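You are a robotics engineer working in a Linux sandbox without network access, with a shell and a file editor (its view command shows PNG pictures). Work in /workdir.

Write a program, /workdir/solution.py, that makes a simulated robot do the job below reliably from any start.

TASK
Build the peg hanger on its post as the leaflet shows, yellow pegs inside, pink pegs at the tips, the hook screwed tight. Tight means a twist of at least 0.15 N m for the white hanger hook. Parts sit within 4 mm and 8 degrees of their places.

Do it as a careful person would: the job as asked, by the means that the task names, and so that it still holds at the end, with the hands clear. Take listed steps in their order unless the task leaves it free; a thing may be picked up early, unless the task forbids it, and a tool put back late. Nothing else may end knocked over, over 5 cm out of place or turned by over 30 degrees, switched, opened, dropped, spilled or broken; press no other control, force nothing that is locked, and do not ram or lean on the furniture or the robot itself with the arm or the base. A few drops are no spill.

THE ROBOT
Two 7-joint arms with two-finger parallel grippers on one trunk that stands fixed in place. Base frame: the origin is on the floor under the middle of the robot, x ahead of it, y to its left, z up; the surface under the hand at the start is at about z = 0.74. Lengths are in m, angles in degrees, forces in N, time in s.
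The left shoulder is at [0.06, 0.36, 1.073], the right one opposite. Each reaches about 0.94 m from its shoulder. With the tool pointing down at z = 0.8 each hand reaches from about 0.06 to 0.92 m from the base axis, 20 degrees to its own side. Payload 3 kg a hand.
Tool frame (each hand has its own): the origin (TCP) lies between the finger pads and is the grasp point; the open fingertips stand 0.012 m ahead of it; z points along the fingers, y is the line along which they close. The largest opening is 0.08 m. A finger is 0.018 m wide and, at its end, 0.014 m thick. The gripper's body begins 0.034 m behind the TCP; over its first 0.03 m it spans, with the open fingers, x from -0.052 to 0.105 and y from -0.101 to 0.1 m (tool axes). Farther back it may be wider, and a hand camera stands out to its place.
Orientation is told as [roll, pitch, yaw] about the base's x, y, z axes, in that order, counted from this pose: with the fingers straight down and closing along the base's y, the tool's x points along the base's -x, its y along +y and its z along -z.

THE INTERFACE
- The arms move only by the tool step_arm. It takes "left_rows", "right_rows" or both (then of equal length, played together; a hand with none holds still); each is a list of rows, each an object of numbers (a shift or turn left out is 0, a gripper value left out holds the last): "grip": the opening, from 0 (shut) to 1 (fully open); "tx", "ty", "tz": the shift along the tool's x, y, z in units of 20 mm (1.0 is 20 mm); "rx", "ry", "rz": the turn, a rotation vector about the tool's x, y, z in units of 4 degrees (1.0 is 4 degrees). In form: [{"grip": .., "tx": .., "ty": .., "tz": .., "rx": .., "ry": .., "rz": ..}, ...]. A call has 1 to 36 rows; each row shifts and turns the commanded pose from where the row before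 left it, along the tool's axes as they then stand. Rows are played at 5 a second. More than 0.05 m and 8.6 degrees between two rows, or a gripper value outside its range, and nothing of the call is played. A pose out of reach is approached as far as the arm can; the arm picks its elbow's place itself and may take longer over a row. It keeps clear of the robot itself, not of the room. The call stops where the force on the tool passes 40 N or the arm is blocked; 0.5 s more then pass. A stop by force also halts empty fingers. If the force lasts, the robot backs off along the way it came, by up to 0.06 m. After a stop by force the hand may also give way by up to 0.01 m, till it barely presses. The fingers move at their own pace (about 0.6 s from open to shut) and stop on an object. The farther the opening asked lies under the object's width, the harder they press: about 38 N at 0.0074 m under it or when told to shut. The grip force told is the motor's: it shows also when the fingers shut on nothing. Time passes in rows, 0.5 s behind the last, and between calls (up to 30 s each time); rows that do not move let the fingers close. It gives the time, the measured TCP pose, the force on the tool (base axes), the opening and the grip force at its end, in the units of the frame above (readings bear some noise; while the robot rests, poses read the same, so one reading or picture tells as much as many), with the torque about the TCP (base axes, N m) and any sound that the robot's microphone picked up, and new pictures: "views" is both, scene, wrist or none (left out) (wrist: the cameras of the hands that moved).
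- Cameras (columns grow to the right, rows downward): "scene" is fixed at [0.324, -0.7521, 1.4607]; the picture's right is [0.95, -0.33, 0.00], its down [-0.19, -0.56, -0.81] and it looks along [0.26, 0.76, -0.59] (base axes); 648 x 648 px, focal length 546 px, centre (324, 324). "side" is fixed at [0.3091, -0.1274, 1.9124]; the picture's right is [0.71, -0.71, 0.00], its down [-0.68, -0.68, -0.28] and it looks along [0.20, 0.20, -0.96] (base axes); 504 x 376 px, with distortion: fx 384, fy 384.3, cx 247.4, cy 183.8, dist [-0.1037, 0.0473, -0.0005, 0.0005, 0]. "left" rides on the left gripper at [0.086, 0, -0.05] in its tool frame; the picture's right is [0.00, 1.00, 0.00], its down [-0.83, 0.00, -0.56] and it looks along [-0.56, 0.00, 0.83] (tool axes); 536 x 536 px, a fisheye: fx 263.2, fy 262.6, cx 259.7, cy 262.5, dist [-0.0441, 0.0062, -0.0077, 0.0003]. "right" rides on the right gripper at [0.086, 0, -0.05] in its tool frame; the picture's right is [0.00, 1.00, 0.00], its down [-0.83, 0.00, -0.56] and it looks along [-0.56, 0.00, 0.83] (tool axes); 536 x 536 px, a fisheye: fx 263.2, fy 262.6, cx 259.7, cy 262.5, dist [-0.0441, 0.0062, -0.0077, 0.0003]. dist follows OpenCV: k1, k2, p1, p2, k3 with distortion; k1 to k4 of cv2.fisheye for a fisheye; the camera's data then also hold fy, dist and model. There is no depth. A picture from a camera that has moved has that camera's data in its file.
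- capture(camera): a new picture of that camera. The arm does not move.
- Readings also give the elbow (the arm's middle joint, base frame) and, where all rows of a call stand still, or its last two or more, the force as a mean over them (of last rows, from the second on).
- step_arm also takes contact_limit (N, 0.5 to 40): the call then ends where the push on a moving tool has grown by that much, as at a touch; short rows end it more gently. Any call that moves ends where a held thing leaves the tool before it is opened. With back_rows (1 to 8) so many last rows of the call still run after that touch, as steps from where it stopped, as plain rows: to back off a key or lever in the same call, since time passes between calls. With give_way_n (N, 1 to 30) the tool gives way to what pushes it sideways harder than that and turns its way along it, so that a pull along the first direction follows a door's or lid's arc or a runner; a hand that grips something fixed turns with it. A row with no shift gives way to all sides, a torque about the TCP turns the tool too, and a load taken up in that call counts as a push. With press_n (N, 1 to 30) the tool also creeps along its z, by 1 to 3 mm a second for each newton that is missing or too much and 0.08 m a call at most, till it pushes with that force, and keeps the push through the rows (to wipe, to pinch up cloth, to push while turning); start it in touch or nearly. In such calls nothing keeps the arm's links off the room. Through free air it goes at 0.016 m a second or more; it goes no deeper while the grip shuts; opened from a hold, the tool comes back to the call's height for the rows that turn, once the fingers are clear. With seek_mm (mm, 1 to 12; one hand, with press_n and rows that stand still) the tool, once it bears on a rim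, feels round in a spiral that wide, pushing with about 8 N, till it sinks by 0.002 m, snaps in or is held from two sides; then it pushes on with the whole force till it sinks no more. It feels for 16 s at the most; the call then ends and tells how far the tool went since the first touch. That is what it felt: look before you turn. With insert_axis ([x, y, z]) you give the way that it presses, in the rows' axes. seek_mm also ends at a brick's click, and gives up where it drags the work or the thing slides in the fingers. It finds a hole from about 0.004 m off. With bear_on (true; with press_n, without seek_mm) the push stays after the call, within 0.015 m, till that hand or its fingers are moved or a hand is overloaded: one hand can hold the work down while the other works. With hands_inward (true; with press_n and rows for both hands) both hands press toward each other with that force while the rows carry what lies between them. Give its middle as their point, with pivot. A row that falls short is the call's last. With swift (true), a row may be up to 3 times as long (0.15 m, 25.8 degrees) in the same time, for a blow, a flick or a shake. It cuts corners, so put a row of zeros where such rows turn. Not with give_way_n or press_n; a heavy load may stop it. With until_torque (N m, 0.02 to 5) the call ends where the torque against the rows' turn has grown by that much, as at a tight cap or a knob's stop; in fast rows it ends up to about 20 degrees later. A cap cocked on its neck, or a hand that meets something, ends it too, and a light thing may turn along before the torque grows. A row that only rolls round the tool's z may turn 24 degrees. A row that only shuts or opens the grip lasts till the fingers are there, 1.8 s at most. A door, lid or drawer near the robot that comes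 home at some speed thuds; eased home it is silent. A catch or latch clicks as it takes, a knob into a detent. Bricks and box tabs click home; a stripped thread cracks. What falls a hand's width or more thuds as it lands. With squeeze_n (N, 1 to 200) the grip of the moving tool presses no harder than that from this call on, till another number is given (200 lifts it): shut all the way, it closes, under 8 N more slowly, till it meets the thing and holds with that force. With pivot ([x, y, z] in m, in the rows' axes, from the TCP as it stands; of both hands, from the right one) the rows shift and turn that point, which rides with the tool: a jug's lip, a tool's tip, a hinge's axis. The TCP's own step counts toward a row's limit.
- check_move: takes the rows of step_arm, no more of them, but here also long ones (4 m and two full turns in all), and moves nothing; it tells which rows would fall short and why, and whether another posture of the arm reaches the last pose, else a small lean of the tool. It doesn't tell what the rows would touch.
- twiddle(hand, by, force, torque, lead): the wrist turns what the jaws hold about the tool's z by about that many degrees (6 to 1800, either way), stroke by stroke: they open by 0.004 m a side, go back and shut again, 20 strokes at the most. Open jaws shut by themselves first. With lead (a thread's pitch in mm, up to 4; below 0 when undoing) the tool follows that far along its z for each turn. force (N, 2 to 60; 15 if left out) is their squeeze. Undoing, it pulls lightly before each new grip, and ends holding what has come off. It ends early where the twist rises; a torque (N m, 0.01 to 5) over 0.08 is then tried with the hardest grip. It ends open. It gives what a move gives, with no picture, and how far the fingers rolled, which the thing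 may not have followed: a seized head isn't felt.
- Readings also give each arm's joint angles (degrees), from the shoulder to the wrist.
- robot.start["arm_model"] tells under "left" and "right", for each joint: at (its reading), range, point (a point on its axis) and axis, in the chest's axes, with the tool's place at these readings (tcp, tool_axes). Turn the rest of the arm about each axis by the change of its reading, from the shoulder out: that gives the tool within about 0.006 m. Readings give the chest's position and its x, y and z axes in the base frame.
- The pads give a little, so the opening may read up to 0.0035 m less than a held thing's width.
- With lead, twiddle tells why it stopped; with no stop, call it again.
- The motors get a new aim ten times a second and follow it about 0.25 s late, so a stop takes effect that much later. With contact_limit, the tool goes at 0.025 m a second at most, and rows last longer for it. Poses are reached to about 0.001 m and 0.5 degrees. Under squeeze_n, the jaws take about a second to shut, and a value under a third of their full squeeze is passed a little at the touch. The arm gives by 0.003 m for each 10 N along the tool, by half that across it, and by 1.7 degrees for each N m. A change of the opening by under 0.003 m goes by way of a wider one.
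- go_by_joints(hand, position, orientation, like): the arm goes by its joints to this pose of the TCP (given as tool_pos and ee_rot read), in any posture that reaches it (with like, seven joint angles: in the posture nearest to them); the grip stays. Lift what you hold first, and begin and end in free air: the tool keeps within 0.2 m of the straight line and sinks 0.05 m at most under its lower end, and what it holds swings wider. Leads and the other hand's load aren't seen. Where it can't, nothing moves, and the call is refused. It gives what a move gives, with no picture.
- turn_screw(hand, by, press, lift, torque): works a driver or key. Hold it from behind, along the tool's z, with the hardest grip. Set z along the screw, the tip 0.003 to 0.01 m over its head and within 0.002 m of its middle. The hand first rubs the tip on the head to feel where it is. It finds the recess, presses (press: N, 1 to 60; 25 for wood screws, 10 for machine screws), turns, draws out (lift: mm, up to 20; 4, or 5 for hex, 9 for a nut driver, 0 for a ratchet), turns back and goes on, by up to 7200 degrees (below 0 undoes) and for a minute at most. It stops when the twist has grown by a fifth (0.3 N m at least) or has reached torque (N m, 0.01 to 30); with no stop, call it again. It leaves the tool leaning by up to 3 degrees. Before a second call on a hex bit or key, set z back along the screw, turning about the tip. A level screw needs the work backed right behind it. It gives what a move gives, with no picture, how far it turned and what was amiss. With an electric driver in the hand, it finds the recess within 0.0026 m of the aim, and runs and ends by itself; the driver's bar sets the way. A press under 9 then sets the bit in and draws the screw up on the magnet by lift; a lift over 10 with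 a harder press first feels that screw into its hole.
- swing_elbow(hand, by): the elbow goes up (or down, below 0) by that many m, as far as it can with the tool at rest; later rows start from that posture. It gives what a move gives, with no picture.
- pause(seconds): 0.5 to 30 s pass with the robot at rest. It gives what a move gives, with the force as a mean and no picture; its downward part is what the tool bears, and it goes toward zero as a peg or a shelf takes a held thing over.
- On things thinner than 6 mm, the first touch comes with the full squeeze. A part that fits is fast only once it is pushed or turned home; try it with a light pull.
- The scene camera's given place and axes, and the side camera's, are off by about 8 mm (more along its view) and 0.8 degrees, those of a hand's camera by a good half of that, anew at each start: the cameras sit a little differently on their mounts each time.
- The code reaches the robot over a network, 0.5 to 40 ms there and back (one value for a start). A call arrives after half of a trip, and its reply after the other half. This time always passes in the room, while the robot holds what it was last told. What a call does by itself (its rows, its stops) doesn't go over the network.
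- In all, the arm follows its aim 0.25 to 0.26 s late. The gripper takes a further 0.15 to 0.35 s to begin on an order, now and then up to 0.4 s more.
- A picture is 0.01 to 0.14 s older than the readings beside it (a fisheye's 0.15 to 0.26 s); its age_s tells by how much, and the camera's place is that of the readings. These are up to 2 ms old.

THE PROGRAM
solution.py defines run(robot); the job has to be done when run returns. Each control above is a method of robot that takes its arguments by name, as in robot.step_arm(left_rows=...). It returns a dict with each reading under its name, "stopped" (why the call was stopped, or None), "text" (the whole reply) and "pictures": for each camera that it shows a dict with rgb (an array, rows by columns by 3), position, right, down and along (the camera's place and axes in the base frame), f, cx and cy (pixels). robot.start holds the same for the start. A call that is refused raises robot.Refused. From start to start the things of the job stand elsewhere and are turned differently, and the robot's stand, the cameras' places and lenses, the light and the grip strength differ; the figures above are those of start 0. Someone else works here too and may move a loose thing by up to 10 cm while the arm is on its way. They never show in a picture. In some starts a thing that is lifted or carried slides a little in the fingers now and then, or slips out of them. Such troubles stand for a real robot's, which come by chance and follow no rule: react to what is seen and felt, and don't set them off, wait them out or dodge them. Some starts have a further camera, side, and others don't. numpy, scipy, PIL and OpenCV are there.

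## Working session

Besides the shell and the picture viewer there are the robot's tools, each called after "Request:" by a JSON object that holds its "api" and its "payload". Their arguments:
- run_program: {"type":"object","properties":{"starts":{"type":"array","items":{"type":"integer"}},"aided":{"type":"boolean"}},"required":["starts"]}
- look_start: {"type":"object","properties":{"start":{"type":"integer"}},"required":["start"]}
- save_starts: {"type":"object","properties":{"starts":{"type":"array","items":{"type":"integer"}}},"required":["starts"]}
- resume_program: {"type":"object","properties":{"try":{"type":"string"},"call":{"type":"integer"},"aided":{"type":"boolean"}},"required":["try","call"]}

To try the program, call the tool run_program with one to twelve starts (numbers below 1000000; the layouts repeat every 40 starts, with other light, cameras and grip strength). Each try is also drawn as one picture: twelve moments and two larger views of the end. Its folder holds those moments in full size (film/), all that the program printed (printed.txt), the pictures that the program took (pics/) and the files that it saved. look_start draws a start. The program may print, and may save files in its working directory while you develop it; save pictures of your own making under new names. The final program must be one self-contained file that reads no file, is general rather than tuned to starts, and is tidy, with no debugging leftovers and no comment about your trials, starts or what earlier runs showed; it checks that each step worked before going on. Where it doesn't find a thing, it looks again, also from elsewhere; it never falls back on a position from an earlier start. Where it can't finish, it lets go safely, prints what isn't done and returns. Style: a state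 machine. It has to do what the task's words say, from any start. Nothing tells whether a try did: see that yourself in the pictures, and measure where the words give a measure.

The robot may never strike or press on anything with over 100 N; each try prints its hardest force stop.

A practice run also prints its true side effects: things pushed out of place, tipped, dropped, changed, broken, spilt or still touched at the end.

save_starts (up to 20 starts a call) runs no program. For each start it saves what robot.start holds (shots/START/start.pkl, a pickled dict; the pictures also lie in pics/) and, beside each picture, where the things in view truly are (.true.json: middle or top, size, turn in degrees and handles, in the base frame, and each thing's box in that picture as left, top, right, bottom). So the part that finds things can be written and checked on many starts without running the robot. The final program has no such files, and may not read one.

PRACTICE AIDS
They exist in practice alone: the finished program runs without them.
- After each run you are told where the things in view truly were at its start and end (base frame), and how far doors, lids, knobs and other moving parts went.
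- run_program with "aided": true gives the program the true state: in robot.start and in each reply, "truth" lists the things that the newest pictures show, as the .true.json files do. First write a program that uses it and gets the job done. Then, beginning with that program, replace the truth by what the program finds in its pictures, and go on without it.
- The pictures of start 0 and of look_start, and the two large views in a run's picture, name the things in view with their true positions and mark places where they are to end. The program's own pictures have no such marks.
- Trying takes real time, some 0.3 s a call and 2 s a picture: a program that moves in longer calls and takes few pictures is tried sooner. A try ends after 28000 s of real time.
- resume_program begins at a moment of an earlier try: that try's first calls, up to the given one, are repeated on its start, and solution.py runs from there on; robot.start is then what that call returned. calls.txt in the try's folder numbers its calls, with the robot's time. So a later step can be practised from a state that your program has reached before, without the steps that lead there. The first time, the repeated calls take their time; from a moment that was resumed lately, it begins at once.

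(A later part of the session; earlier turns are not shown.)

```bash
cd /workdir && cat src/50_plan.py
```

```text
# ---------------------------------------------------------------- the room

def find_wall(view, axis, along, across):
    """The foot of a wall: where the wood gives way to a bluer tone."""
    points = np.full((len(along), len(across), 3), TABLE)
    points[..., axis], points[..., 1 - axis] = along[:, None], across
    seen = view.shows(points.reshape(-1, 3)).reshape(points.shape[:2])
    rows = seen.mean(1) > 0.4
    blue = np.percentile(np.where(seen, sample(view.tone, view.project(points))[..., 2], 9), 20, axis=1)[rows]
    wood = blue < (np.median(blue[:40]) + np.median(blue[-15:])) / 2
    return along[rows][wood].max() if wood.any() else along[-1]


def find_leaflet(views, low, high):
    """Where between two lines of y a leaflet stands, white within its edges and less so around them."""
    ring = np.concatenate([np.linspace(start, end, 10, False)
                           for start, end in zip(oblong(2, 2), np.roll(oblong(2, 2), 1, 0))])
    probes = np.concatenate([stacked(ring * np.add([148.5, 210], margin) + [148.5, 0], [0])
                             for margin in (-9, -22, 9, 22)])
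    poses = [shift(x, y, TABLE) @ turn(z=yaw) for x in np.arange(0.74, 1.0, 0.012)
             for y in np.arange(low, high, 0.015) for yaw in range(-15, 16, 3)]
    points = np.array([carried(pose @ SHEET, probes * MM) for pose in poses])
    signs = np.repeat([1, -1], len(probes) // 2)
    scores = sum(view.likeness("white", view.project(points)) @ signs for view in views)
    return fit(LEAFLET, poses[scores.argmax()], views, (8, 8, 3, 0, 0, 2))


# ---------------------------------------------------------------- keeping clear

HAND_BULK = np.array([[[-31, -104, -120], [31, 104, -60]], [[-56, -21, -88], [-28, 21, -43]],
                      [[72, -21, -89], [113, 21, -42]], [[28, -8, -103], [82, 8, -63]],
                      [[-47, -47, -260], [47, 47, -117]], [[-26, -96, -165], [26, 96, -117]]]) * MM
WRIST_RADIUS = 0.085
FINGERS = slice(-6, None)


@functools.cache
def hand_boxes(millimetres):
    """The hand as boxes; the last six are the fingers, with room to spare sideways."""
    boxes = np.r_[HAND_BULK, gripper_shape(millimetres * MM).boxes()]
    boxes[FINGERS] += np.array([[-1, -1, 0], [1, 1, 0]]) * MM
    return boxes


class Space:
    """The free space between the walls (x of the back one, y of the left one) and some things."""

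    def __init__(self, walls, things):
        self.walls = walls
        self.points = np.concatenate([np.zeros((0, 3))] + [thing.points() for thing in things])

    def box_gaps(self, boxes, pose):
        """Each box's distance from the nearest thing or wall, and its height over the table."""
        middles = carried(pose, boxes.mean(1))
        spans = np.ptp(boxes, axis=1) / 2 @ abs(pose[:3, :3]).T
        low, high = middles - spans, middles + spans
        gaps = np.minimum((self.walls - high[:, :2]).min(1), 0.03)
        near = self.points[((self.points > low.min(0) - 0.03) & (self.points < high.max(0) + 0.03)).all(1)]
        if len(near):
            local = carried(inverse(pose), near)
            outside = np.maximum(np.maximum(boxes[:, None, 0] - local, local - boxes[:, None, 1]), 0)
            gaps = np.minimum(gaps, np.sqrt(np.einsum("bpk,bpk->bp", outside, outside).min(1)))
        return gaps, low[:, 2] - TABLE

    def hand_gaps(self, hand, tool, opening):
        """The room around the fingers and around the rest of the hand."""
        gaps = np.minimum(*self.box_gaps(hand_boxes(round(opening / MM)), tool))
        wrist = hand.wrist(tool)[0]
        around = min(*self.walls - wrist[:2], wrist[2] - TABLE, norm(self.points - wrist).min(initial=1)) - WRIST_RADIUS
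        return gaps[FINGERS].min(), min(gaps[:-6].min(), around)

    def crowding(self, hand, tool, opening):
        """What it costs to come straight down to a tool pose; infinite where it cannot be done."""
        least = 1.0
        for height in (0, 0.02, 0.05, 0.08):
            fingers, body = self.hand_gaps(hand, raised(tool, height), opening)
            least = min(least, body)
            if fingers < 0.5 * MM or least < 3 * MM or hand.strain(raised(tool, height)) == np.inf:
                return np.inf
        return 3 * max(0.0, 1 - least / 0.012)

    def travel_gap(self, hand, tool, opening):
        gap = min(self.hand_gaps(hand, tool, opening))
        if hand.load is not None:
            gap = min(gap, np.minimum(*self.box_gaps(hand.load.shape.boxes(), tool @ hand.hold)).min())
        return gap

    def route(self, hand, goal, opening):
        """The corners of a free way from the hand's aim to a goal, with as wide a margin as there is."""
        start = hand.aim
        ends = [(end, self.travel_gap(hand, end, opening)) for end in (start, goal)]
        far = norm(spot(goal)[:2] - spot(start)[:2]) > 0.07
        ways = [out + back[::-1] for out in self.exits(hand, start, far) for back in self.exits(hand, goal, far)]
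        ways.sort(key=lambda way: norm(np.diff([spot(pose) for pose in way], axis=0)).sum() + 0.02 * len(way))

        def passable(pose, margin):
            wanted = min([margin] + [gap - MM + 0.1 * apart(end, pose)[0] for end, gap in ends])
            return hand.within_reach(pose) and self.travel_gap(hand, pose, opening) >= max(wanted, 0.2 * MM)

        def free(one, other, margin):
            key = one.tobytes(), other.tobytes(), margin
            if key not in checked:
                checked[key] = all(passable(pose, margin) for pose in hand.line(one, other, 0.015, 10)[::-1])
            return checked[key]

        checked = {}
        for margin, way in itertools.product((0.012, 0.006, 0.003), ways):
            legs = sorted(zip(way, way[1:]), key=lambda leg: norm(spot(leg[0]) - spot(leg[1])))
            if all(free(*leg, margin) for leg in legs):
                return way[1:]
        raise Setback(f"no free way for the {hand.side} hand")

    def exits(self, hand, pose, far):
        """Short ways out of a pose: straight up, or first to one side."""
        lowest = self.box_gaps(hand_boxes(0), pose)[1].min() - 0.025
        if hand.load is not None:
            lowest = min(lowest, self.box_gaps(hand.load.shape.boxes(), pose @ hand.hold)[1].min())
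        least = max(0.0, 0.08 - lowest) if far else 0.0
        ways = [[pose, raised(pose, least + more)] if least + more else [pose]
                for more in (0, 0.025, 0.05, 0.08, 0.12, 0.18)]
        for step in polygon(1, 6):
            near, aside = shift(*0.025 * step) @ pose, shift(*0.13 * step) @ pose
            ways += [[pose, side, raised(side, least + more)] for side in (near, aside) for more in (0.03, 0.12)]
            ways.append([pose, raised(pose, least + 0.05), raised(aside, least + 0.12)])
        return ways


# ---------------------------------------------------------------- grasps

Grasp = collections.namedtuple("Grasp", "tool width cost drop", defaults=[0.0])
Move = collections.namedtuple("Move", "cost hand part grasp seat goal")
Drag = collections.namedtuple("Drag", "hand part tool step")
SPARE_OPENING = 11 * MM


def tip_depth(tilt):
    """How far the fingertips reach below the grasp point (mm)."""
    return 12 * np.cos(np.radians(tilt)) + 9.5 * abs(np.sin(np.radians(tilt)))


def from_above(x, z, heading, tilt, width, cost=0.0):
    tool = shift(x * MM, 0, z * MM) @ turn(z=heading) @ DOWN @ turn(y=tilt)
    return Grasp(tool, width * MM, cost + abs(tilt) / 15 + (tilt / 40) ** 2)


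def lying_peg_grasp(heading, tilt):
    """A slanting grasp of a peg's head that keeps the fingers off the table; the peg is let go half way in."""
    width, half = (20.2, 7) if heading % 180 else (14, 10.1)
    sine, cosine = abs(np.sin(np.radians(tilt))), np.cos(np.radians(tilt))
    tips = shift(np.sign(tilt) * (1.5 - half + 9.5 * cosine) * MM, 0, (9.5 * sine - 4.7) * MM)
    tool = turn(z=heading) @ tips @ DOWN @ turn(y=tilt) @ shift(z=-12 * MM)
    return Grasp(tool, width * MM, 6 + abs(abs(tilt) - 45) / 10, 28 * MM)


def rolled_arm_grasp(roll, x, heading, tilt):
    """A slanting grasp of an arm that lies on its side or its back, to stand it on end."""
    width, half = (9.8, 8) if roll % 180 else (16, 4.9)
    grasp = from_above(x, 1.5 - half + tip_depth(tilt), heading, tilt, width, 2)
    return grasp._replace(tool=shift(z=4.9 * MM) @ turn(x=roll) @ grasp.tool)


@functools.cache
def grasps_of(shape):
    tilts = (0, 10, -10, 20, -20, 30, -30, 40, -40)
    if shape is HUB:
        tabs = [from_above(36, 20 + tip_depth(tilt), heading, tilt, 6, 3) for heading in (0, 180) for tilt in tilts]
        return ([from_above(0, 36.5 + tip_depth(tilt), heading, tilt, 11.4)
                 for heading in range(0, 360, 20) for tilt in tilts]
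                + [grasp._replace(tool=turn(z=yaw) @ grasp.tool) for grasp in tabs for yaw in range(0, 360, 60)])
    if shape is ARM:
        bar = [from_above(x, 1.5 + tip_depth(tilt), heading, tilt, 16, (x - 25) / 50 + 0.5 * (heading == 0))
               for x in (25, 45, 70, 95, 112) for heading in (0, 180) for tilt in tilts]
        socket = [from_above(0.1, 11.3 + tip_depth(tilt), heading, tilt, 21, 1.5)
                  for heading in (90, 270) for tilt in tilts]
        return bar + socket + [rolled_arm_grasp(roll, 88, heading, sign * tilt) for roll in (90, 180, 270)
                               for heading, sign in ((0, 1), (180, -1)) for tilt in (15, 25, 40)]
    if shape is HOOK:
        flat = [from_above(0, RING, heading, tilt, 8.7) for heading in (0, 180) for tilt in tilts]
        return ([grasp._replace(tool=grasp.tool @ shift(z=-21.5 * MM)) for grasp in flat]
                + [from_above(0, RING + 2, heading, tilt, 50.1, 3) for heading in (90, 270) for tilt in tilts])
    headings = 0, 90, 180, 270
    return ([from_above(0, 1.3 + tip_depth(tilt), heading, tilt, *((20.2, 2.5) if heading % 180 else (14, 0)))
             for heading in headings for tilt in (*tilts[:7], 5, -5, 15, -15)]
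            + [lying_peg_grasp(heading, sign * tilt)
               for heading in headings for sign in (1, -1) for tilt in (30, 40, 50, 60, 75, 90)])


def presses_on(part):
    """Tool poses in which the shut fingertips hover just over the top of a part, the best first."""
    points, way = part.points(), part.pose[:3, np.ptp(part.shape.cloud, axis=0).argmax()]
    tools = []
    for tilt, share in itertools.product((0, 15, -15, 30, -30, 42), (0, 0.2, -0.2, 0.4, -0.4)):
        place = part.middle + share * np.ptp(points @ way) * way
        place[2] = points[norm((points - place)[:, :2]) < 0.017, 2].max(initial=place[2]) + 3 * MM
        tips = DOWN @ turn(y=tilt) @ shift(9 * MM * np.sign(tilt), 0, -12 * MM)
        tools += [shift(*place) @ turn(z=heading) @ tips for heading in range(0, 360, 20)]
    return tools


def shunning(tool, shunned):
    """The surcharge for a tool pose that is like those at which something went wrong."""
    return sum(2.0 for other in shunned if norm(spot(tool) - spot(other)) < 0.012 and apart(tool, other)[1] < 16)


def best_move(walls, things, offers, goals, grasps, shunned):
    """The cheapest way for one hand to take one of the offered parts to one of the goals.

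    Offers are (cost, hand, part) and goals are (cost, seat, pose of the part).
    """
    options = []
    for (price, hand, part), grasp in itertools.product(offers, grasps):
        taking = price + grasp.cost + hand.strain(part.pose @ grasp.tool)
        if taking < np.inf:
            options += [Move(taking + cost + hand.strain(goal @ grasp.tool), hand, part, grasp, seat, goal)
                        for cost, seat, goal in goals if seat.parent is None or lean_of(grasp.tool @ DOWN) < 62]
    spaces = {part: Space(walls, [thing for thing in things if thing is not part]) for _, _, part in offers}
    known, best = {}, None

    def crowding(move, pose):
        tool = pose @ move.grasp.tool
        key = move.hand, tool.tobytes()
        if key not in known:
            known[key] = spaces[move.part].crowding(move.hand, tool, move.grasp.width + SPARE_OPENING)
            known[key] += shunning(tool, shunned)
        return known[key]

    for move in sorted(options, key=lambda move: move.cost):
        bound = np.inf if best is None else best.cost
        if move.cost >= bound:
            break
        cost = move.cost + crowding(move, move.part.pose)
        if cost < bound:
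            cost += crowding(move, raised(move.goal, min(move.grasp.drop, move.seat.depth)))
            best = move._replace(cost=cost) if cost < bound else best
    return best
```

```bash
cd /workdir && cat src/55_model.py
```

```text
# ---------------------------------------------------------------- what is where

STEPS = {HUB: 1, ARM: 6, HOOK: 1, PEGS["yellow"]: 6, PEGS["pink"]: 6}
HOOK_LOOSE, HOOK_TIGHT = 47.2, 38.0
ON_HANGER = (0.7, 1, 0.5, 0.3, 0.5, 1.5)
SEATED = (1, 1, 1.5, 1, 2, 2)


class Seat:
    """A place on a parent. A part is engaged over the last stretch of its way down, the depth."""

    def __init__(self, parent, place, depth):
        self.parent, self.place, self.depth = parent, place, depth * MM

    @property
    def pose(self):
        return self.place if self.parent is None else self.parent.pose @ self.place

    def poses(self, shape):
        """The poses in which a part fits."""
        if self.parent is None:
            return [self.place]
        upright = shift(*spot(self.pose)) @ turn(z=yaw_of(self.pose))
        return [upright @ turn(z=yaw) for yaw in range(0, 360, 30 if shape is HOOK else shape.period)]

    def holds(self, part):
        """Whether a part is all the way in."""
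        relative = inverse(self.pose) @ part.pose
        return norm(spot(relative)[:2]) < 3 * MM and spot(relative)[2] < 3 * MM and lean_of(relative) < 6


class Bench:
    """The room, the post, the rack, the parts and their seats, as far as they are known."""

    def __init__(self):
        self.walls, self.post, self.rack = np.array([2.0, 2.0]), None, None
        self.leaflets, self.parts, self.holes, self.ghosts = [], [], [], []
        self.seats = {shape: [] for shape in STEPS}

    def things(self, *but):
        everything = self.post, self.rack, *self.leaflets, *self.parts
        return [thing for thing in everything if thing is not None and thing not in but]

    def space(self, *but):
        return Space(self.walls, self.things(*but))

    def around(self, part):
        """The things that may hide some of a part."""
        return [thing for thing in self.things(part) if norm(thing.middle - part.middle) < 0.2]

    def built(self, shape):
        return [part for part in self.parts if part.shape is shape and part.seat in self.seats[shape]]

    def loose(self, shape):
        return [part for part in self.parts if part.shape is shape and part.seat not in self.seats[shape]]

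    def vacant(self, seats):
        return [seat for seat in seats if all(part.seat is not seat for part in self.parts)]

    def next_shape(self):
        return next((shape for shape, count in STEPS.items() if len(self.built(shape)) < count), None)

    def set_post(self, pose):
        self.post = Part(POST, pose)
        self.seats[HUB] = [Seat(self.post, shift(z=77.6 * MM) @ turn(z=30), 10.4)]

    def set_rack(self, pose):
        self.rack = Part(RACK, pose)
        self.holes = [Seat(self.rack, hole, PEG_DEPTH) for hole in HOLES]

    def put(self, part, seat):
        """Notes where a part sits, and the seats that it offers once it is built in."""
        part.seat = seat
        for seats in self.seats.values():
            seats[:] = [other for other in seats if other.parent is not part]
        if part in self.built(HUB):
            self.seats[ARM] = [Seat(part, turn(z=yaw) @ shift(36 * MM, 0, 18 * MM), 18) for yaw in range(0, 360, 60)]
            self.seats[HOOK] = [Seat(part, shift(z=HOOK_LOOSE * MM), 2.5)]
        if part in self.built(ARM):
            for colour, x in SLOTS.items():
                self.seats[PEGS[colour]].append(Seat(part, shift(x * MM, 0, 9.8 * MM), PEG_DEPTH))

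    def move(self, part, pose):
        """Gives a part a new pose; what sits in it goes along."""
        for other in self.parts:
            if other.seat is not None and other.seat.parent is part:
                self.move(other, pose @ inverse(part.pose) @ other.pose)
        part.pose = pose

    def refit(self, part, views, spreads, least=SURE):
        """Corrects a part's pose from the views; returns whether they show it."""
        axes = shift(*spot(part.pose)) @ turn(z=yaw_of(part.pose))
        pose, match = fit(part.shape, part.pose, views, spreads, COARSE, self.around(part), axes, 3)
        log("  refit", part.shape.name, say(pose), "moved", np.round(np.multiply(apart(pose, part.pose), [1000, 1]), 1), "match", round(match, 2))  #DEV
        if match > least:
            self.move(part, pose)
        return match > least

    def rack_top(self):
        return rack_top_shape(tuple(not self.vacant([hole]) for hole in self.holes))

    def refit_rack(self, view):
        others = [thing for thing in self.around(self.rack) if thing.seat not in self.holes]
        pose, match = fit(self.rack_top(), self.rack.pose, [view], (3, 3, 0.3, 0, 0, 2), COARSE, others, rounds=3)
        log("  rack", say(pose), "moved", np.round(np.multiply(apart(pose, self.rack.pose), [1000, 1]), 1), "match", round(match, 2))  #DEV
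        if match > 0.4:
            self.move(self.rack, pose)
        return match > 0.4

    def follow_hanger(self, view):
        """Notes how the hanger has turned in its play; returns by how much its tips stand turned counterclockwise."""
        hub, arms = self.built(HUB)[0], self.built(ARM)
        sight = spot(view.camera) - spot(hub.pose)
        if sight[2] < 0.07 or norm(sight[:2]) > 0.3:
            return 0.0
        face = stacked(np.concatenate([oblong(4, 14, x) for x in (30, 42, 78, 90, 118)]), [9.8]) * MM
        points = carried(inverse(hub.pose), np.concatenate([carried(arm.pose, face) for arm in arms]))
        poses = [hub.pose @ turn(z=yaw) for yaw in np.arange(-9, 9.1, 0.5)]
        scores = [view.likeness("blue", view.project(carried(pose, points))[None]).sum() for pose in poses]
        before, tips = hub.pose, []
        self.move(hub, poses[gaussian_filter1d(scores, 1.5).argmax()])
        for arm in arms:
            pegs = [peg for peg in self.built(PEGS["pink"]) if peg.seat.parent is arm]
            if pegs and self.refit(pegs[0], [view], (2, 2, 0.5, 0.5, 0.5, 2), 0.6):
                tips.append(spot(pegs[0].pose))
            elif not pegs and self.refit(arm, [view], ON_HANGER, 0.6):
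                tips.append(carried(arm.pose, [SLOTS["pink"] * MM, 0, 0]))
        if not tips:
            self.move(hub, before)
            return 0.0
        x, y, _ = carried(inverse(self.seats[HUB][0].pose), tips).T
        log("  twist", np.round(wrapped(np.degrees(np.arctan2(y, x)), 60), 1))  #DEV
        return wrapped(np.degrees(np.arctan2(y, x)), 60).mean()

    def thread_left(self):
        """How far the hook still stands above the arms (mm)."""
        return (spot(self.built(HOOK)[0].pose) - spot(self.built(HUB)[0].pose))[2] / MM - HOOK_TIGHT

    def measure_room(self, left, right):
        """Finds the walls and the leaflets in the two hands' views from their lookouts."""
        self.walls = np.array([find_wall(right[-1], 0, np.arange(0.8, 1.3, 0.002), np.arange(-0.4, -0.08, 0.01)),
                               find_wall(left[-1], 1, np.arange(0.3, 0.8, 0.002), np.arange(0.5, 0.9, 0.01))])
        found = find_leaflet(left + right, -0.1, 0.3), find_leaflet(right, -0.9, -0.5)
        self.leaflets = [Part(LEAFLET, pose) for pose, _ in found]
        log("room", self.walls, [(say(pose), round(match, 2)) for pose, match in found])  #DEV

    def missing(self):
        """How many parts of each shape are not accounted for."""
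        counts = {shape: count - sum(part.shape is shape for part in self.parts) for shape, count in STEPS.items()}
        return {shape: count for shape, count in counts.items() if count > 0}

    def forget(self, part):
        """Strikes off a part that is not where it was thought to be, and what was thought to sit in it."""
        for other in [other for other in self.parts if other.seat is not None and other.seat.parent is part]:
            self.forget(other)
        self.put(part, None)
        self.parts.remove(part)

    def take_stock(self, views, place=None):
        """Adds what the views show of the rack and the missing parts: upright, or near a place in any pose."""
        low, high = (0.3, -0.5), np.minimum(self.walls - 0.02, 1.05)
        if self.rack is None:
            full = rack_top_shape((True,) * len(HOLES))
            found = [item for view in views for item in search(view, full, low, high, self.things())]
            if found:
                self.set_rack(max(found, key=first)[1])
        if self.built(HOOK):
            self.follow_hanger(views[-1])
        for hole in self.vacant(self.holes):
            shape = self.shows_peg(hole, views)
            if shape in self.missing() and place is None:
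                self.parts.append(Part(shape, hole.pose, hole))
            elif shape in self.missing():
                self.read_seat(shape, hole, views)
        for shape in self.missing():
            for seat in self.vacant(self.seats[shape]):
                self.read_seat(shape, seat, views)
        for shape, count in self.missing().items():
            if place is not None:
                self.admit(shape, search_around(views, shape, place, self.things(), (TABLE, TABLE + RACK_TOP * MM)))
            elif shape not in PEGS.values():
                self.admit(shape, [item for view in views for item in search(view, shape, low, high, self.things(), most=count)])

    def shows_peg(self, seat, views):
        """The kind of peg whose head the views show over a hole or a slot, if any."""
        top = carried(seat.pose, stacked(np.r_[oblong(17, 11), oblong(17, 0), oblong(0, 11)], [9.6]) * MM)
        blinds = self.built(HOOK) + self.built(ARM)
        for view in sorted(views, key=lambda view: norm(spot(view.camera) - spot(seat.pose))):
            if view.shows(top).all() and not any(part.hides(top, spot(view.camera), 0.0).any() for part in blinds):
                shares = {colour: view.likeness(colour, view.project(top)[None]).mean() for colour in PEGS}
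                colour = max(shares, key=shares.get)
                return PEGS[colour] if shares[colour] > -0.4 else None
        return None

    def read_seat(self, shape, seat, views):
        """Notes a part that is found to sit in its seat."""
        part = Part(shape, seat.pose)
        others = self.around(part)
        fits = [fit(shape, pose, views, SEATED, COARSE[1:], others) for pose in seat.poses(shape)[:6]]
        part.pose, match = max(fits, key=lambda item: item[1])
        log("  read seat", shape.name, round(match, 2))  #DEV
        if match > SURE + 0.1 and seat.holds(part) and shape in self.missing():
            self.parts.append(part)
            self.put(part, seat)

    def admit(self, shape, found):
        """Takes up the best of the finds that are neither known already nor known to be false."""
        for merit, pose in sorted(found, key=lambda item: -item[0]):
            part = Part(shape, pose)
            known = any(norm(part.middle - other.middle) < 0.025 for other in self.parts if other.shape is shape)
            doubts = sum(norm(part.middle - ghost.middle) < 0.005 for ghost in self.ghosts if ghost.shape is shape)
            if merit > 0.36 + 0.1 * doubts and not known and shape in self.missing():
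                log("  found", shape.name, say(pose), round(merit, 2))  #DEV
                self.parts.append(part)

    def find_rack(self, view):
        """Looks for the rack around its last place."""
        shape, middle = self.rack_top(), spot(self.rack.pose)
        others = [thing for thing in self.things(self.rack) if thing.seat not in self.holes]
        chart = Chart(view, shape.colour, middle[:2] - 0.3, middle[:2] + 0.3, TABLE, others)
        guesses = [chart.best_shift(shape, self.rack.pose @ turn(z=yaw), 0.13)[1] for yaw in range(-42, 43, 6)]
        pose, match = max((fit(shape, guess, [view], ON_TABLE, COARSE, others) for guess in guesses),
                          key=lambda item: item[1])
        log("  find rack", say(pose), round(match, 2))  #DEV
        if match > SURE:
            self.move(self.rack, pose)
        return match > SURE


# ---------------------------------------------------------------- what to move next

class Planner:
    """Picks the hand, the part, the grasp and the seat for the next move."""

    def __init__(self, bench, hands):
        self.bench, self.hands, self.shunned = bench, hands, []

    def next_move(self, shape):
        """Parts that lie about go first, the nearest first; of the pegs' slots, the hardest to reach."""
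        parts = sorted(self.bench.loose(shape), key=self.distance)
        seats = self.bench.vacant(self.bench.seats[shape])
        strays = [part for part in parts if part.seat is None]
        for part in strays:
            goals = seats + self.bench.vacant(self.bench.holes) * (shape in PEGS.values())
            move = self.direct([part], goals) or self.relayed([part], goals, self.table_seats(part))
            if move:
                return self.rescue(move) or move
        if strays:
            return next(filter(None, map(self.drag, strays)), None)
        moves = [self.direct(parts, [seat]) for seat in seats]
        for seat, move in zip(seats, moves):
            relay = move is None and self.relayed(parts, [seat], self.bench.vacant(self.bench.holes + seats))
            if relay:
                return relay
        return max(filter(None, moves), key=first, default=None)

    def distance(self, part):
        return norm(part.middle[:2] - self.bench.post.middle[:2])

    def direct(self, parts, seats, surcharges=None, ignored=()):
        if not parts:
            return None
        shape = parts[0].shape
        offers = [(0.5 * (not hand.active) + 4 * min(self.distance(part), 0.25), hand, part)
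                  for hand in self.hands for part in parts]
        goals = [(self.hindrance(seat, parts) if surcharges is None else surcharges[seat], seat, pose)
                 for seat in seats for pose in seat.poses(shape)]
        return best_move(self.bench.walls, self.bench.things(*ignored), offers, goals, grasps_of(shape), self.shunned)

    def relayed(self, parts, seats, stops):
        """A move to a stop from which the part can be taken on to one of the seats."""
        shape, onward = parts[0].shape, {}
        for stop in stops:
            move = stop not in seats and self.direct([Part(shape, stop.pose)], seats, ignored=parts[:1] * (len(parts) == 1))
            if move:
                onward[stop] = move.cost + 2 * (stop.parent not in (None, self.bench.rack))
        return self.direct(parts, list(onward), onward)

    def graspable(self, shape, pose, space, effort=1.5):
        return any(space.crowding(hand, pose @ grasp.tool, grasp.width + SPARE_OPENING) < effort
                   for grasp in grasps_of(shape) for hand in self.hands if hand.strain(pose @ grasp.tool) < effort)

    def rescue(self, move):
        """A move or a drag that first gets a part out of a corner in which this move would shut it."""
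        strays = [part for part in self.bench.parts if part.seat is None]
        placed = Part(move.part.shape, move.goal)
        for part in strays:
            if part is move.part or self.distance(part) > 0.3 or move.seat.parent is None:
                continue
            if self.graspable(part.shape, part.pose, Space(self.bench.walls, self.bench.things(part, move.part) + [placed])):
                continue
            stops = self.table_seats(part)
            rescue = self.direct([part], stops, dict.fromkeys(stops, 0.0))
            if not rescue and not self.graspable(part.shape, part.pose, self.bench.space(*strays), np.inf):
                rescue = self.drag(part)
            if rescue:
                return rescue
        return None

    def drag(self, part):
        """A way to pull a part that cannot be gripped toward the open, with the shut fingers on its top."""
        space, boxes = self.bench.space(part), part.shape.boxes()
        opening = np.array([spot(seat.pose)[:2] for seat in self.table_seats(part)] or [[0.45, 0.1]])
        least = min(3 * MM, space.box_gaps(boxes, part.pose)[0].min() - MM)
        steps = []
        for way, length in itertools.product(polygon(1, 16), (0.04, 0.07, 0.1)):
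            sweep = [shift(*way * along) @ part.pose for along in np.arange(0.01, length + MM, 0.01)]
            end = carried(sweep[-1], part.shape.middle)[:2]
            if (end > (0.39, -0.3)).all() and all(space.box_gaps(boxes, pose)[0].min() >= least for pose in sweep):
                freed = self.graspable(part.shape, shift(*way * length * 0.8) @ part.pose, space)
                steps.append((norm(opening - end).min() + (2 * length - 1) * freed, way * length))
        grips = [(hand, tool) for tool in presses_on(part) for hand in self.hands
                 if hand.strain(tool) < np.inf and space.crowding(hand, tool, 0.0) < np.inf
                 and not shunning(tool, self.shunned)]
        for _, step in sorted(steps, key=first):
            for hand, tool in grips:
                if all(space.crowding(hand, shift(*step * share) @ tool, 0.0) < np.inf for share in np.linspace(1, 0, 6)):
                    return Drag(hand, part, tool, step)
        return None

    def tow(self):
        """A move that pulls the rack, by one of its pegs, out from under the hanger's tips."""
        rack = self.bench.rack
        axis = carried(inverse(rack.pose), spot(self.bench.post.pose))
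        away = (np.clip(axis, RACK.cloud.min(0), RACK.cloud.max(0)) - axis) @ rack.pose[:3, :3].T * [1, 1, 0]
        if norm(away) > 0.162:
            return None
        moves = []
        for peg in (part for part in self.bench.parts if part.seat in self.bench.holes):
            offset = peg.middle - rack.middle
            price = 40 * abs(np.cross(unit(away), offset)[2]) - 10 * unit(away) @ offset
            grasps = [grasp for grasp in grasps_of(peg.shape) if not grasp.drop]
            moves.append(best_move(self.bench.walls, self.bench.things(), [(price, hand, peg) for hand in self.hands],
                                   [(0.0, peg.seat, peg.pose)], grasps, self.shunned))
        move = min(filter(None, moves), key=first, default=None)
        return move and move._replace(goal=shift(*unit(away) * min(0.038, 0.185 - norm(away))) @ move.goal)

    def hindrance(self, seat, parts):
        """How much an arm in this seat would be in the way of the arms that still lie around."""
        if parts[0].shape is not ARM:
            return 0.0
        middle = carried(seat.pose, ARM.middle)[:2]
        return sum(4 * max(0.0, 1 - norm(other.middle[:2] - middle) / 0.2)
                   for other in self.bench.loose(ARM) if other not in parts)

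    def way_out(self, hand, stops):
        """A move that puts the hand's load down in one of these seats, else on the table."""
        part, space = hand.load, self.bench.space(hand.load)
        grasp, moves = Grasp(inverse(hand.hold), hand.width, 0.0, 28 * MM), []
        for stop in stops + self.table_seats(part):
            for goal in stop.poses(part.shape):
                tool = raised(goal, min(grasp.drop, stop.depth) + 2 * MM) @ grasp.tool
                cost = space.crowding(hand, tool, hand.width + SPARE_OPENING) + 5 * norm(spot(tool) - spot(hand.pose))
                cost += hand.strain(tool) + shunning(tool, self.shunned) + 4 * (stop.parent is None)
                moves.append(Move(cost, hand, part, grasp, stop, goal))
        return min((move for move in moves if move.cost < np.inf), key=first, default=None)

    def table_seats(self, part):
        """A few roomy places on the table. An arm that has rolled over is stood on end there; a peg lies."""
        points = self.bench.space(part).points[:, :2]
        places = np.mgrid[0.43:0.76:0.04, -0.15:0.41:0.04].reshape(2, -1).T
        gaps = np.array([norm(points - place).min() for place in places])
        gaps = np.minimum(gaps, (self.bench.walls - places).min(1) - 0.06)
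        gaps = np.minimum(gaps, norm(places - self.bench.post.middle[:2]) - 0.12)
        chosen = []
        for index in np.argsort(0.1 * abs(places[:, 1] - 0.1) - np.minimum(gaps, 0.12)):
            if gaps[index] > 0.075 and len(chosen) < 4 and all(norm(places[index] - other) > 0.09 for other in chosen):
                chosen.append(places[index])
        rest = EYE
        if part.shape is ARM and lean_of(part.pose) > 50 and abs(part.pose[2, 0]) < 0.7:
            rest = shift(z=10.4 * MM) @ turn(y=-90)
        elif part.shape in PEGS.values():
            rest = max(part.shape.rests, key=lambda rest: rest[2, :3] @ part.pose[2, :3])
        rest = shift(*-carried(rest, part.shape.middle)[:2]) @ rest
        return [Seat(None, shift(*place, TABLE) @ turn(z=yaw) @ rest, 0)
                for place in chosen for yaw in range(0, 360, 60 if part.shape in (HUB, HOOK) else 30)]
```

```bash
cd /workdir && cat src/60_job.py
```

```text
# ---------------------------------------------------------------- the job

PARKS = {"left": shift(0.30, 0.36, 1.15) @ DOWN, "right": shift(0.30, -0.40, 1.15) @ DOWN}
LOOKOUTS = ((0.5, 0.28, 1.12), (0.66, 0.28, 1.1), (0.5, -0.2, 1.12), (0.66, -0.2, 1.1))
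CORNERS = ((0.5, 0.35), (0.8, 0.35), (0.5, 0.05), (0.8, 0.05), (0.5, -0.25), (0.8, -0.25))
HEADINGS = (0, 80, -80)
HOVER = 0.045
TIGHT = 0.35
RING_OPENING = 0.07
IN_HAND = (0.5, 0.4, 2.5, 0.7, 1.4, 1.5)
SLID = (2, 0.4, 6, 0.7, 8, 2)
IN_RACK = (0.6, 0.6, 0.3, 0, 0, 1.4)
LYING = (3, 3, 0.4, 0, 0, 3)
OFFSETS = (0, 0, 1, -1, 2, -2, 3, -3, 0.5, -0.5, 1.5, -1.5)
PATIENCE = 12


class Job:
    """Each state is a method that returns the next state; a setback leads to recover."""

    def __init__(self, robot):
        self.rig, self.bench = Rig(robot), Bench()
        self.hands = [Hand(self.rig, side) for side in PARKS]
        self.hand, self.planner = self.hands[0], Planner(self.bench, self.hands)
        self.views, self.places, self.uncalibrated = [], [], self.hands[::-1]
        self.move, self.tight, self.towed, self.tries = None, False, False, 0
        self.setbacks, self.progress = 0, 0

    def run(self, state):
        while state is not None:
            checkpoint(self, state)  #DEV
            try:
                state = state()
            except Setback as setback:
                print(f"Setback: {setback}.")
                log("SETBACK", state.__name__, setback)  #DEV
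                self.setbacks += 1
                state = self.recover if self.setbacks <= PATIENCE else self.give_up

    # ------------------------------------------------------------ getting about

    def use(self, hand):
        """Makes a hand the working one and parks the other."""
        for other in self.hands:
            if other is not hand and other.active:
                self.hand = other
                self.travel(PARKS[other.side])
            other.active = other is hand
        self.hand = hand

    def travel(self, goal, opening=None):
        self.hand.travel(self.bench.space(self.hand.load), goal, opening)

    def look_at(self, place, height, heading=0, tilt=0):
        """A view from as nearly over a place as the hand can get."""
        hand, space = self.hand, self.bench.space()
        ray = unit(np.subtract(place[:2], hand.shoulder[:2]))
        attitude = turn(z=np.degrees(np.arctan2(ray[1], ray[0])) + hand.sign * heading) @ DOWN @ turn(y=tilt)
        for back in np.arange(0.04, 0.4, 0.01):
            tool = shift(*place[:2] - back * ray, height + max(0.0, back - 0.2)) @ attitude
            if hand.strain(tool) < np.inf and space.travel_gap(hand, tool, hand.width) > 0.015:
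                self.travel(tool)
                return hand.look()
        raise Setback("there is no room to look from")

    def lose(self, part):
        """Strikes a part off, to be looked for around its last place."""
        self.bench.forget(part)
        self.places = [part.middle[:2]] + sorted(CORNERS, key=lambda corner: norm(corner - part.middle[:2]))[:3]

    # ------------------------------------------------------------ finding things

    def survey(self):
        """Finds the walls, the leaflets and the post."""
        self.views = []
        for x, y, z in LOOKOUTS:
            self.use(self.hands[y < 0])
            self.travel(shift(x, y, z + 0.01 * self.setbacks) @ DOWN, FULL_OPENING)
            self.views.append(self.hand.look())
        self.bench.measure_room(self.views[:2], self.views[2:])
        found = [item for view in self.views for item in search(view, POST, (0.4, -0.3), (0.95, 0.45))]
        if not found:
            raise Setback("the post is not in sight")
        self.bench.set_post(max(found, key=first)[1])
        return self.calibrate

    def calibrate(self):
        """Learns how a hand's camera sits, from views of the post."""
        post = self.bench.post
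        self.use(self.uncalibrated[0])
        views = [self.look_at(spot(post.pose), *stance)
                 for stance in ((0.96, 80), (0.92, 0, 15), (0.97, 0, -15), (0.93, -80), (0.94, -170))]
        pose, match = calibrate(self.hand, post.pose, views + [view for view in self.views if view.hand is self.hand])
        if match < SURE - 0.1:
            self.bench.post = None
            raise Setback("the views of the post do not agree")
        post.pose = max((pose, pose @ turn(z=90)), key=lambda pose: fit(SPIGOT, pose, views, [0.3] * 6, FINE)[1])
        del self.uncalibrated[0]
        if self.uncalibrated:
            return self.calibrate
        self.bench.take_stock(self.views)
        self.places = list(CORNERS)
        return self.search

    def search(self):
        """Looks for missing parts around one place after another."""
        if not (self.bench.missing() and self.places):
            return self.choose
        place = np.array(self.places.pop(0))
        if place[1] * self.hand.sign < -0.2:
            self.use(self.hands[int(place[1] < 0)])
        views = [self.look_at(place, 1.0, heading) for heading in HEADINGS]
        self.bench.take_stock(views, place)
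        return self.search

    # ------------------------------------------------------------ moving a part

    def choose(self):
        shape, self.move = self.bench.next_shape(), None
        if self.bench.built(HOOK) and not self.tight:
            return self.reach_hook
        if shape is None:
            return self.inspect
        if not self.bench.loose(shape):
            self.places = [np.add(corner, 0.01 * self.setbacks - 0.03) for corner in CORNERS]
            self.setbacks += PATIENCE // 2
            raise Setback(f"no {shape.name} is in sight")
        if shape in PEGS.values() and self.bench.rack is not None and not self.towed:
            self.move = self.planner.tow()
        self.move = self.move or self.planner.next_move(shape)
        if self.move is None:
            print(f"There is no way to bring a {shape.name}.")
            return self.give_up
        if isinstance(self.move, Drag):
            return self.drag
        log("move", self.move.hand.side, self.move.part.shape.name, say(self.move.part.pose), "->", say(self.move.goal), "cost", round(self.move.cost, 1), "grasp", say(self.move.grasp.tool))  #DEV
        return self.approach

    def approach(self):
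        """Hovers over the part and sees whether it lies where it was seen."""
        _, hand, part, grasp, _, _ = self.move
        self.use(hand)
        expected = part.pose
        self.travel(raised(expected @ grasp.tool, HOVER), grasp.width + SPARE_OPENING)
        view, racked = hand.look(), part.seat in self.bench.holes
        rack_gone = racked and not self.bench.refit_rack(view)
        if not self.bench.refit(part, [view], IN_RACK if racked else LYING):
            if rack_gone and not self.bench.find_rack(self.look_at(self.bench.rack.middle, 1.05)):
                raise Setback("the rack is not where it was")
            if apart(expected, part.pose)[0] > 5 * MM:
                return self.choose
            self.bench.ghosts.append(part)
            self.lose(part)
            raise Setback(f"the {part.shape.name} is not where it was")
        distance, angle = apart(expected, part.pose)
        if distance > 5 * MM or angle > 5:
            return self.choose
        return self.tow if self.move.seat is part.seat else self.grasp

    def grasp(self):
        _, hand, part, grasp, _, _ = self.move
        self.take(part, grasp)
        seat, depth = part.seat, 0.0 if part.seat is None else part.seat.depth
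        if seat is None or seat in self.bench.holes:
            free = not hand.feel(raised(hand.aim, depth + 0.012), 5 * MM, 6)
        else:
            free = hand.draw_out(depth + 0.012)
        if not free:
            hand.slide(part.pose @ grasp.tool, (0, 0, 0), [1], 4)
            self.let_go(grasp.width + SPARE_OPENING)
            raise Setback(f"the {part.shape.name} does not come free")
        self.bench.put(part, None)
        return self.carry

    def take(self, part, grasp):
        hand, tool = self.hand, part.pose @ grasp.tool
        hand.go(hand.corrected(raised(tool, 0.8 * HOVER), (0, 0, 0)))
        if hand.feel(hand.corrected(raised(tool, 2 * MM), (0, 0, 0)), 5 * MM, 4):
            raise Setback(f"the fingers touched something beside the {part.shape.name}")
        hand.settle(tool, tolerance=0.5 * MM)
        hand.grip(0.0)
        log("  grip", hand.width, (hand.force - hand.tare).round(1))  #DEV
        if not -3.5 * MM < hand.width - grasp.width < 2 * MM:
            hand.grip(grasp.width + SPARE_OPENING)
            raise Setback(f"the fingers missed the {part.shape.name}")
        hand.load, hand.hold = part, inverse(grasp.tool)

    def carry(self):
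        _, hand, _, _, seat, goal = self.move
        self.travel(raised(goal @ inverse(hand.hold), seat.depth + 0.018))
        self.tries = 0
        return self.insert

    def sight(self):
        """Looks at the load and its seat; returns the tool's pose with the load seated."""
        _, hand, part, _, seat, goal = self.move
        view = hand.look()
        pose, match = fit(part.shape, part.pose, [view], IN_HAND, COARSE, (), plumbed(hand.pose), 4)
        if match < SURE + 0.1:
            slid = fit(part.shape, part.pose, [view], SLID, COARSE, (), plumbed(hand.pose), 5)
            pose, match = slid if slid[1] > match + 0.07 else (pose, match)
        log("  hold", np.round(np.r_[spot(inverse(hand.pose) @ pose @ inverse(hand.hold)) / MM, rotation_of(inverse(hand.pose) @ pose @ inverse(hand.hold))], 1), round(match, 2))  #DEV
        if match < SURE - 0.1:
            raise Setback(f"the {part.shape.name} sits badly in the fingers")
        if not self.tries or apart(pose, part.pose)[0] > 1.5 * MM:
            part.pose, hand.hold = pose, inverse(hand.pose) @ pose
        if seat in self.bench.holes:
            self.bench.refit_rack(view)
        elif seat.parent in self.bench.built(ARM) and not self.bench.refit(seat.parent, [view], ON_HANGER):
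            self.bench.follow_hanger(view)
        return min(seat.poses(part.shape), key=lambda pose: apart(pose, goal)[1]) @ inverse(hand.hold)

    def insert(self):
        """Lowers the load into its seat. After a miss it rises and aims anew, later a little to either side."""
        _, hand, part, grasp, seat, _ = self.move
        target, entry = self.sight(), seat.depth / MM
        target = shift(*unit(np.cross(target[:3, 1], [0, 0, 1])) * OFFSETS[self.tries] * MM) @ target
        foot, enough = carried(hand.hold, part.shape.foot), 5 if seat.parent is None else 2

        def height():
            return (carried(hand.pose, foot) - carried(target, foot))[2] / MM

        if not hand.slide(target, foot, [entry + 8], 4):
            hand.settle(raised(target, (entry + 2.5) * MM), foot)
            if part.shape in PEGS.values() and seat.parent is not None:
                enough = entry - 12
                if not hand.slide(target, foot, [entry - 5], 3) and hand.push()[2] < 0.7:
                    last = 1.5 + grasp.drop / MM
                    hand.slide(target, foot, [*np.arange(entry - 15, last + 8, -10), last], 3)
            else:
                hand.slide(target, foot, [entry - 5, 3, -1] if entry > 8 else [-1], 3)
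                log("  lowered to", round(height(), 1))  #DEV
                if height() > enough and seat.parent is not None:
                    hand.seek()
        log("  inserted to", round(height(), 1))  #DEV
        if height() < enough:
            return self.release
        hand.go(raised(hand.aim, (entry + 18 - height()) * MM), stride=4 * MM)
        self.tries += 1
        if self.tries == len(OFFSETS):
            raise Setback(f"the {part.shape.name} does not go in")
        return self.insert

    def let_go(self, opening):
        hand = self.hand
        hand.load.pose, hand.load = hand.pose @ hand.hold, None
        hand.grip(opening)
        hand.go(raised(hand.aim, HOVER), stride=0.015)

    def release(self):
        """Lets go and sees whether the part has stayed in its seat."""
        _, hand, part, grasp, seat, _ = self.move
        self.let_go(grasp.width + SPARE_OPENING)
        part.pose = raised(part.pose, (spot(seat.pose) - spot(part.pose))[2])
        if seat.parent is None:
            return self.choose
        view = self.look_at(spot(seat.pose), 0.97) if lean_of(hand.pose @ DOWN) > 25 else hand.look()
        if part.shape is ARM:
            self.bench.refit(seat.parent, [view], (0.3, 0.3, 0.3, 0.2, 0.2, 1.5))
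        if seat.parent in self.bench.built(ARM):
            self.bench.follow_hanger(view)
        seen = self.bench.refit(part, [view], SEATED, 0.4)
        log("  seated", say(inverse(seat.pose) @ part.pose))  #DEV
        if not (seen and seat.holds(part)):
            self.lose(part)
            raise Setback(f"the {part.shape.name} is not in its seat")
        self.bench.put(part, seat)
        built = sum(len(self.bench.built(shape)) for shape in STEPS)
        if built > self.progress:
            self.progress, self.setbacks = built, 0
        return self.choose

    # ------------------------------------------------------------ making room

    def drag(self):
        """Pulls a part that cannot be gripped along the table, then looks where it has got to."""
        (hand, part, tool, step), self.move = self.move, None
        self.setbacks += 1
        if self.setbacks > PATIENCE:
            raise Setback(f"the {part.shape.name} cannot be pulled into the open")
        log("drag", hand.side, say(part.pose), "tool", say(tool), step.round(3))  #DEV
        self.use(hand)
        self.planner.shunned.append(tool)
        self.travel(raised(tool, HOVER), 0.0)
        expected = part.middle
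        if not self.bench.refit(part, [hand.look()], LYING, 0.4):
            self.lose(part)
            raise Setback(f"the {part.shape.name} is not where it was")
        tool = shift(*(part.middle - expected)[:2]) @ tool
        if hand.feel(hand.corrected(raised(tool, 3 * MM), (0, 0, 0)), 5 * MM, 4):
            raise Setback(f"the fingers touched something beside the {part.shape.name}")
        hand.feel(raised(hand.aim, -8 * MM), MM, 3)
        hand.rub(step)
        log("  dragged", say(hand.pose), hand.force - hand.tare)  #DEV
        hand.go(raised(hand.aim, HOVER), stride=0.015)
        part.pose = shift(*step) @ part.pose
        self.lose(part)
        return self.search

    def tow(self):
        """Pulls the rack away from the post, with one of its pegs for a handle."""
        _, hand, part, grasp, _, goal = self.move
        step, before = spot(goal) - spot(part.pose), spot(part.pose)
        self.take(part, grasp)
        self.towed = True
        hand.feel(shift(*step[:2]) @ hand.aim, 2.5 * MM, 15)
        log("  towed", say(hand.pose), hand.force - hand.tare)  #DEV
        hand.go(shift(*-MM * unit(step[:2])) @ hand.pose)
        step = spot(hand.pose @ hand.hold) - before
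        self.let_go(grasp.width + SPARE_OPENING)
        self.bench.move(self.bench.rack, shift(*step[:2]) @ self.bench.rack.pose)
        part.pose = part.seat.pose
        self.bench.find_rack(self.look_at(self.bench.rack.middle, 1.0))
        return self.choose

    # ------------------------------------------------------------ screwing the hook

    def ring_grasp(self, hand):
        """The upright grasp of the hook that leaves the most room to turn it clockwise."""
        pose = self.bench.built(HOOK)[0].pose
        upright = shift(*spot(pose)) @ turn(z=yaw_of(pose))
        tools = [upright @ grasp.tool for grasp in grasps_of(HOOK) if grasp.cost == 0]
        return min(tools, key=lambda tool: abs(hand.wrist(tool)[1] - ROLL_LIMIT + 100))

    def reach_hook(self):
        self.use(min(self.hands, key=lambda hand: hand.strain(raised(self.ring_grasp(hand), HOVER))))
        self.travel(raised(self.ring_grasp(self.hand), HOVER), RING_OPENING)
        self.hand.rest()
        self.hand.tare = self.hand.force
        if self.hand.feel(raised(self.hand.aim, -HOVER), 5 * MM, 4):
            raise Setback("the fingers touched something beside the hook")
        self.tries = 0
        return self.grip_hook

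    def grip_hook(self):
        hand, hook = self.hand, self.bench.built(HOOK)[0]
        if not self.bench.refit(hook, [hand.look()], (1, 1, 1.5, 1, 1, 3), 0.4):
            if not self.tight:
                self.lose(hook)
            raise Setback("the hook is not seen where it was")
        hand.settle(self.ring_grasp(hand), tolerance=0.4 * MM)
        hand.grip(0.0)
        if not 6 * MM < hand.width < 11 * MM:
            hand.grip(RING_OPENING)
            raise Setback("the fingers missed the hook")
        hand.load, hand.hold = hook, inverse(hand.pose) @ hook.pose
        return self.centre if self.tight else self.stroke

    def stroke(self):
        """Turns the hook as far as the wrist goes, or until it is tight."""
        hand, left = self.hand, self.bench.thread_left()
        angle = min(180, hand.wrist(hand.pose)[1] + ROLL_LIMIT - 15)
        self.tries += 1
        log("  stroke", round(left, 1), round(angle))  #DEV
        if self.tries > 14:
            raise Setback("the hook does not screw down")
        if hand.roll(angle, 15 if left > 2.5 else 5, press_n=3, until_torque=0.2):
            if left > 4:
                hand.roll(-min(90, ROLL_LIMIT - hand.wrist(hand.pose)[1]), 10, press_n=2)
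                raise Setback("the hook binds on its thread")
            for _ in range(8):
                hand.roll(1.5, 1.5)
                log("    torque", hand.reading("ft_torque"))  #DEV
                if hand.reading("ft_torque")[2] > TIGHT:
                    self.tight = True
                    hand.roll(-5, 2.5)
                    return self.centre
        hand.load.pose, hand.load = hand.pose @ hand.hold, None
        hand.aim = hand.pose
        hand.grip(RING_OPENING)
        hand.roll(hand.wrist(hand.aim)[1] - hand.wrist(self.ring_grasp(hand))[1], 23)
        return self.grip_hook

    def centre(self):
        """Turns the hanger by its hook to the middle of its play."""
        hand = self.hand
        for _ in range(4):
            view = hand.look()
            hook = hand.load.pose
            twist = self.bench.follow_hanger(view)
            hand.load.pose = hook
            if abs(twist) < 0.3:
                break
            hand.roll(twist, 2)
        self.let_go(RING_OPENING)
        return self.choose

    # ------------------------------------------------------------ ending

    def inspect(self):
        """Looks the hanger over: every peg in its slot, and the arms over their places."""
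        views = [self.look_at(spot(self.bench.post.pose), 1.03, heading) for heading in (60, -100)]
        twist = np.mean([self.bench.follow_hanger(view) for view in views])
        for peg in [part for shape in PEGS.values() for part in self.bench.built(shape)]:
            if self.bench.shows_peg(peg.seat, views) is not peg.shape:
                self.lose(peg)
                raise Setback(f"a {peg.shape.name} has left its slot")
        if abs(twist) > 0.6 and self.setbacks < PATIENCE:
            self.setbacks += PATIENCE // 3
            return self.reach_hook
        self.park()
        print("The hanger is built.")
        return None

    def park(self):
        for hand in self.hands:
            self.hand = hand
            with contextlib.suppress(Setback):
                if hand.active:
                    self.travel(PARKS[hand.side])

    def recover(self):
        """Gets the hand free and empty, and takes the job up again."""
        hand, move, self.move = self.hand, self.move, None
        hand.aim = hand.pose
        if hand.load is not None and hand.width < 3 * MM:
            hand.load.pose, part, hand.load = hand.pose @ hand.hold, hand.load, None
            self.lose(part)
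            hand.grip(0.03)
        elif move is not None and move.part in self.bench.parts:
            self.planner.shunned.append((move.goal if hand.load else move.part.pose) @ move.grasp.tool)
        if hand.load is not None and hand.load.seat is not None:
            self.let_go(RING_OPENING)
        self.rise()
        if hand.load is not None:
            self.move = self.planner.way_out(hand, self.bench.vacant(self.bench.holes) * (hand.load.shape in PEGS.values()))
            return self.carry if self.move else self.give_up
        if self.bench.post is None:
            return self.survey
        return self.calibrate if self.uncalibrated else self.search

    def rise(self):
        """Backs straight up out of a tight spot."""
        hand = self.hand
        space = self.bench.space(hand.load)
        for _ in range(4):
            above = raised(hand.aim, 0.015)
            if space.travel_gap(hand, hand.aim, hand.width) > 0.012 or hand.feel(above, 5 * MM, 6):
                break

    def give_up(self):
        """Sets down what is held, takes the hands away and tells what is not done."""
        hand = self.hand
        hand.aim = hand.pose
        with contextlib.suppress(Setback):
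            self.rise()
            move = hand.load and hand.load.seat is None and self.planner.way_out(hand, [])
            if move:
                self.travel(raised(move.goal @ move.grasp.tool, 0.02))
                hand.feel(raised(hand.aim, -0.02), 2 * MM, 3)
        with contextlib.suppress(Setback):
            if hand.load is not None:
                self.let_go(min(hand.width + SPARE_OPENING, FULL_OPENING))
        self.park()
        undone = [f"{count - len(self.bench.built(shape))} x {shape.name} not placed"
                  for shape, count in STEPS.items() if len(self.bench.built(shape)) < count]
        print("Not done:", ", ".join(undone + ["hook not screwed tight"] * (not self.tight)) or "the last check")
        return None


def run(robot):
    job = Job(robot)
    job.run(job.survey)
```

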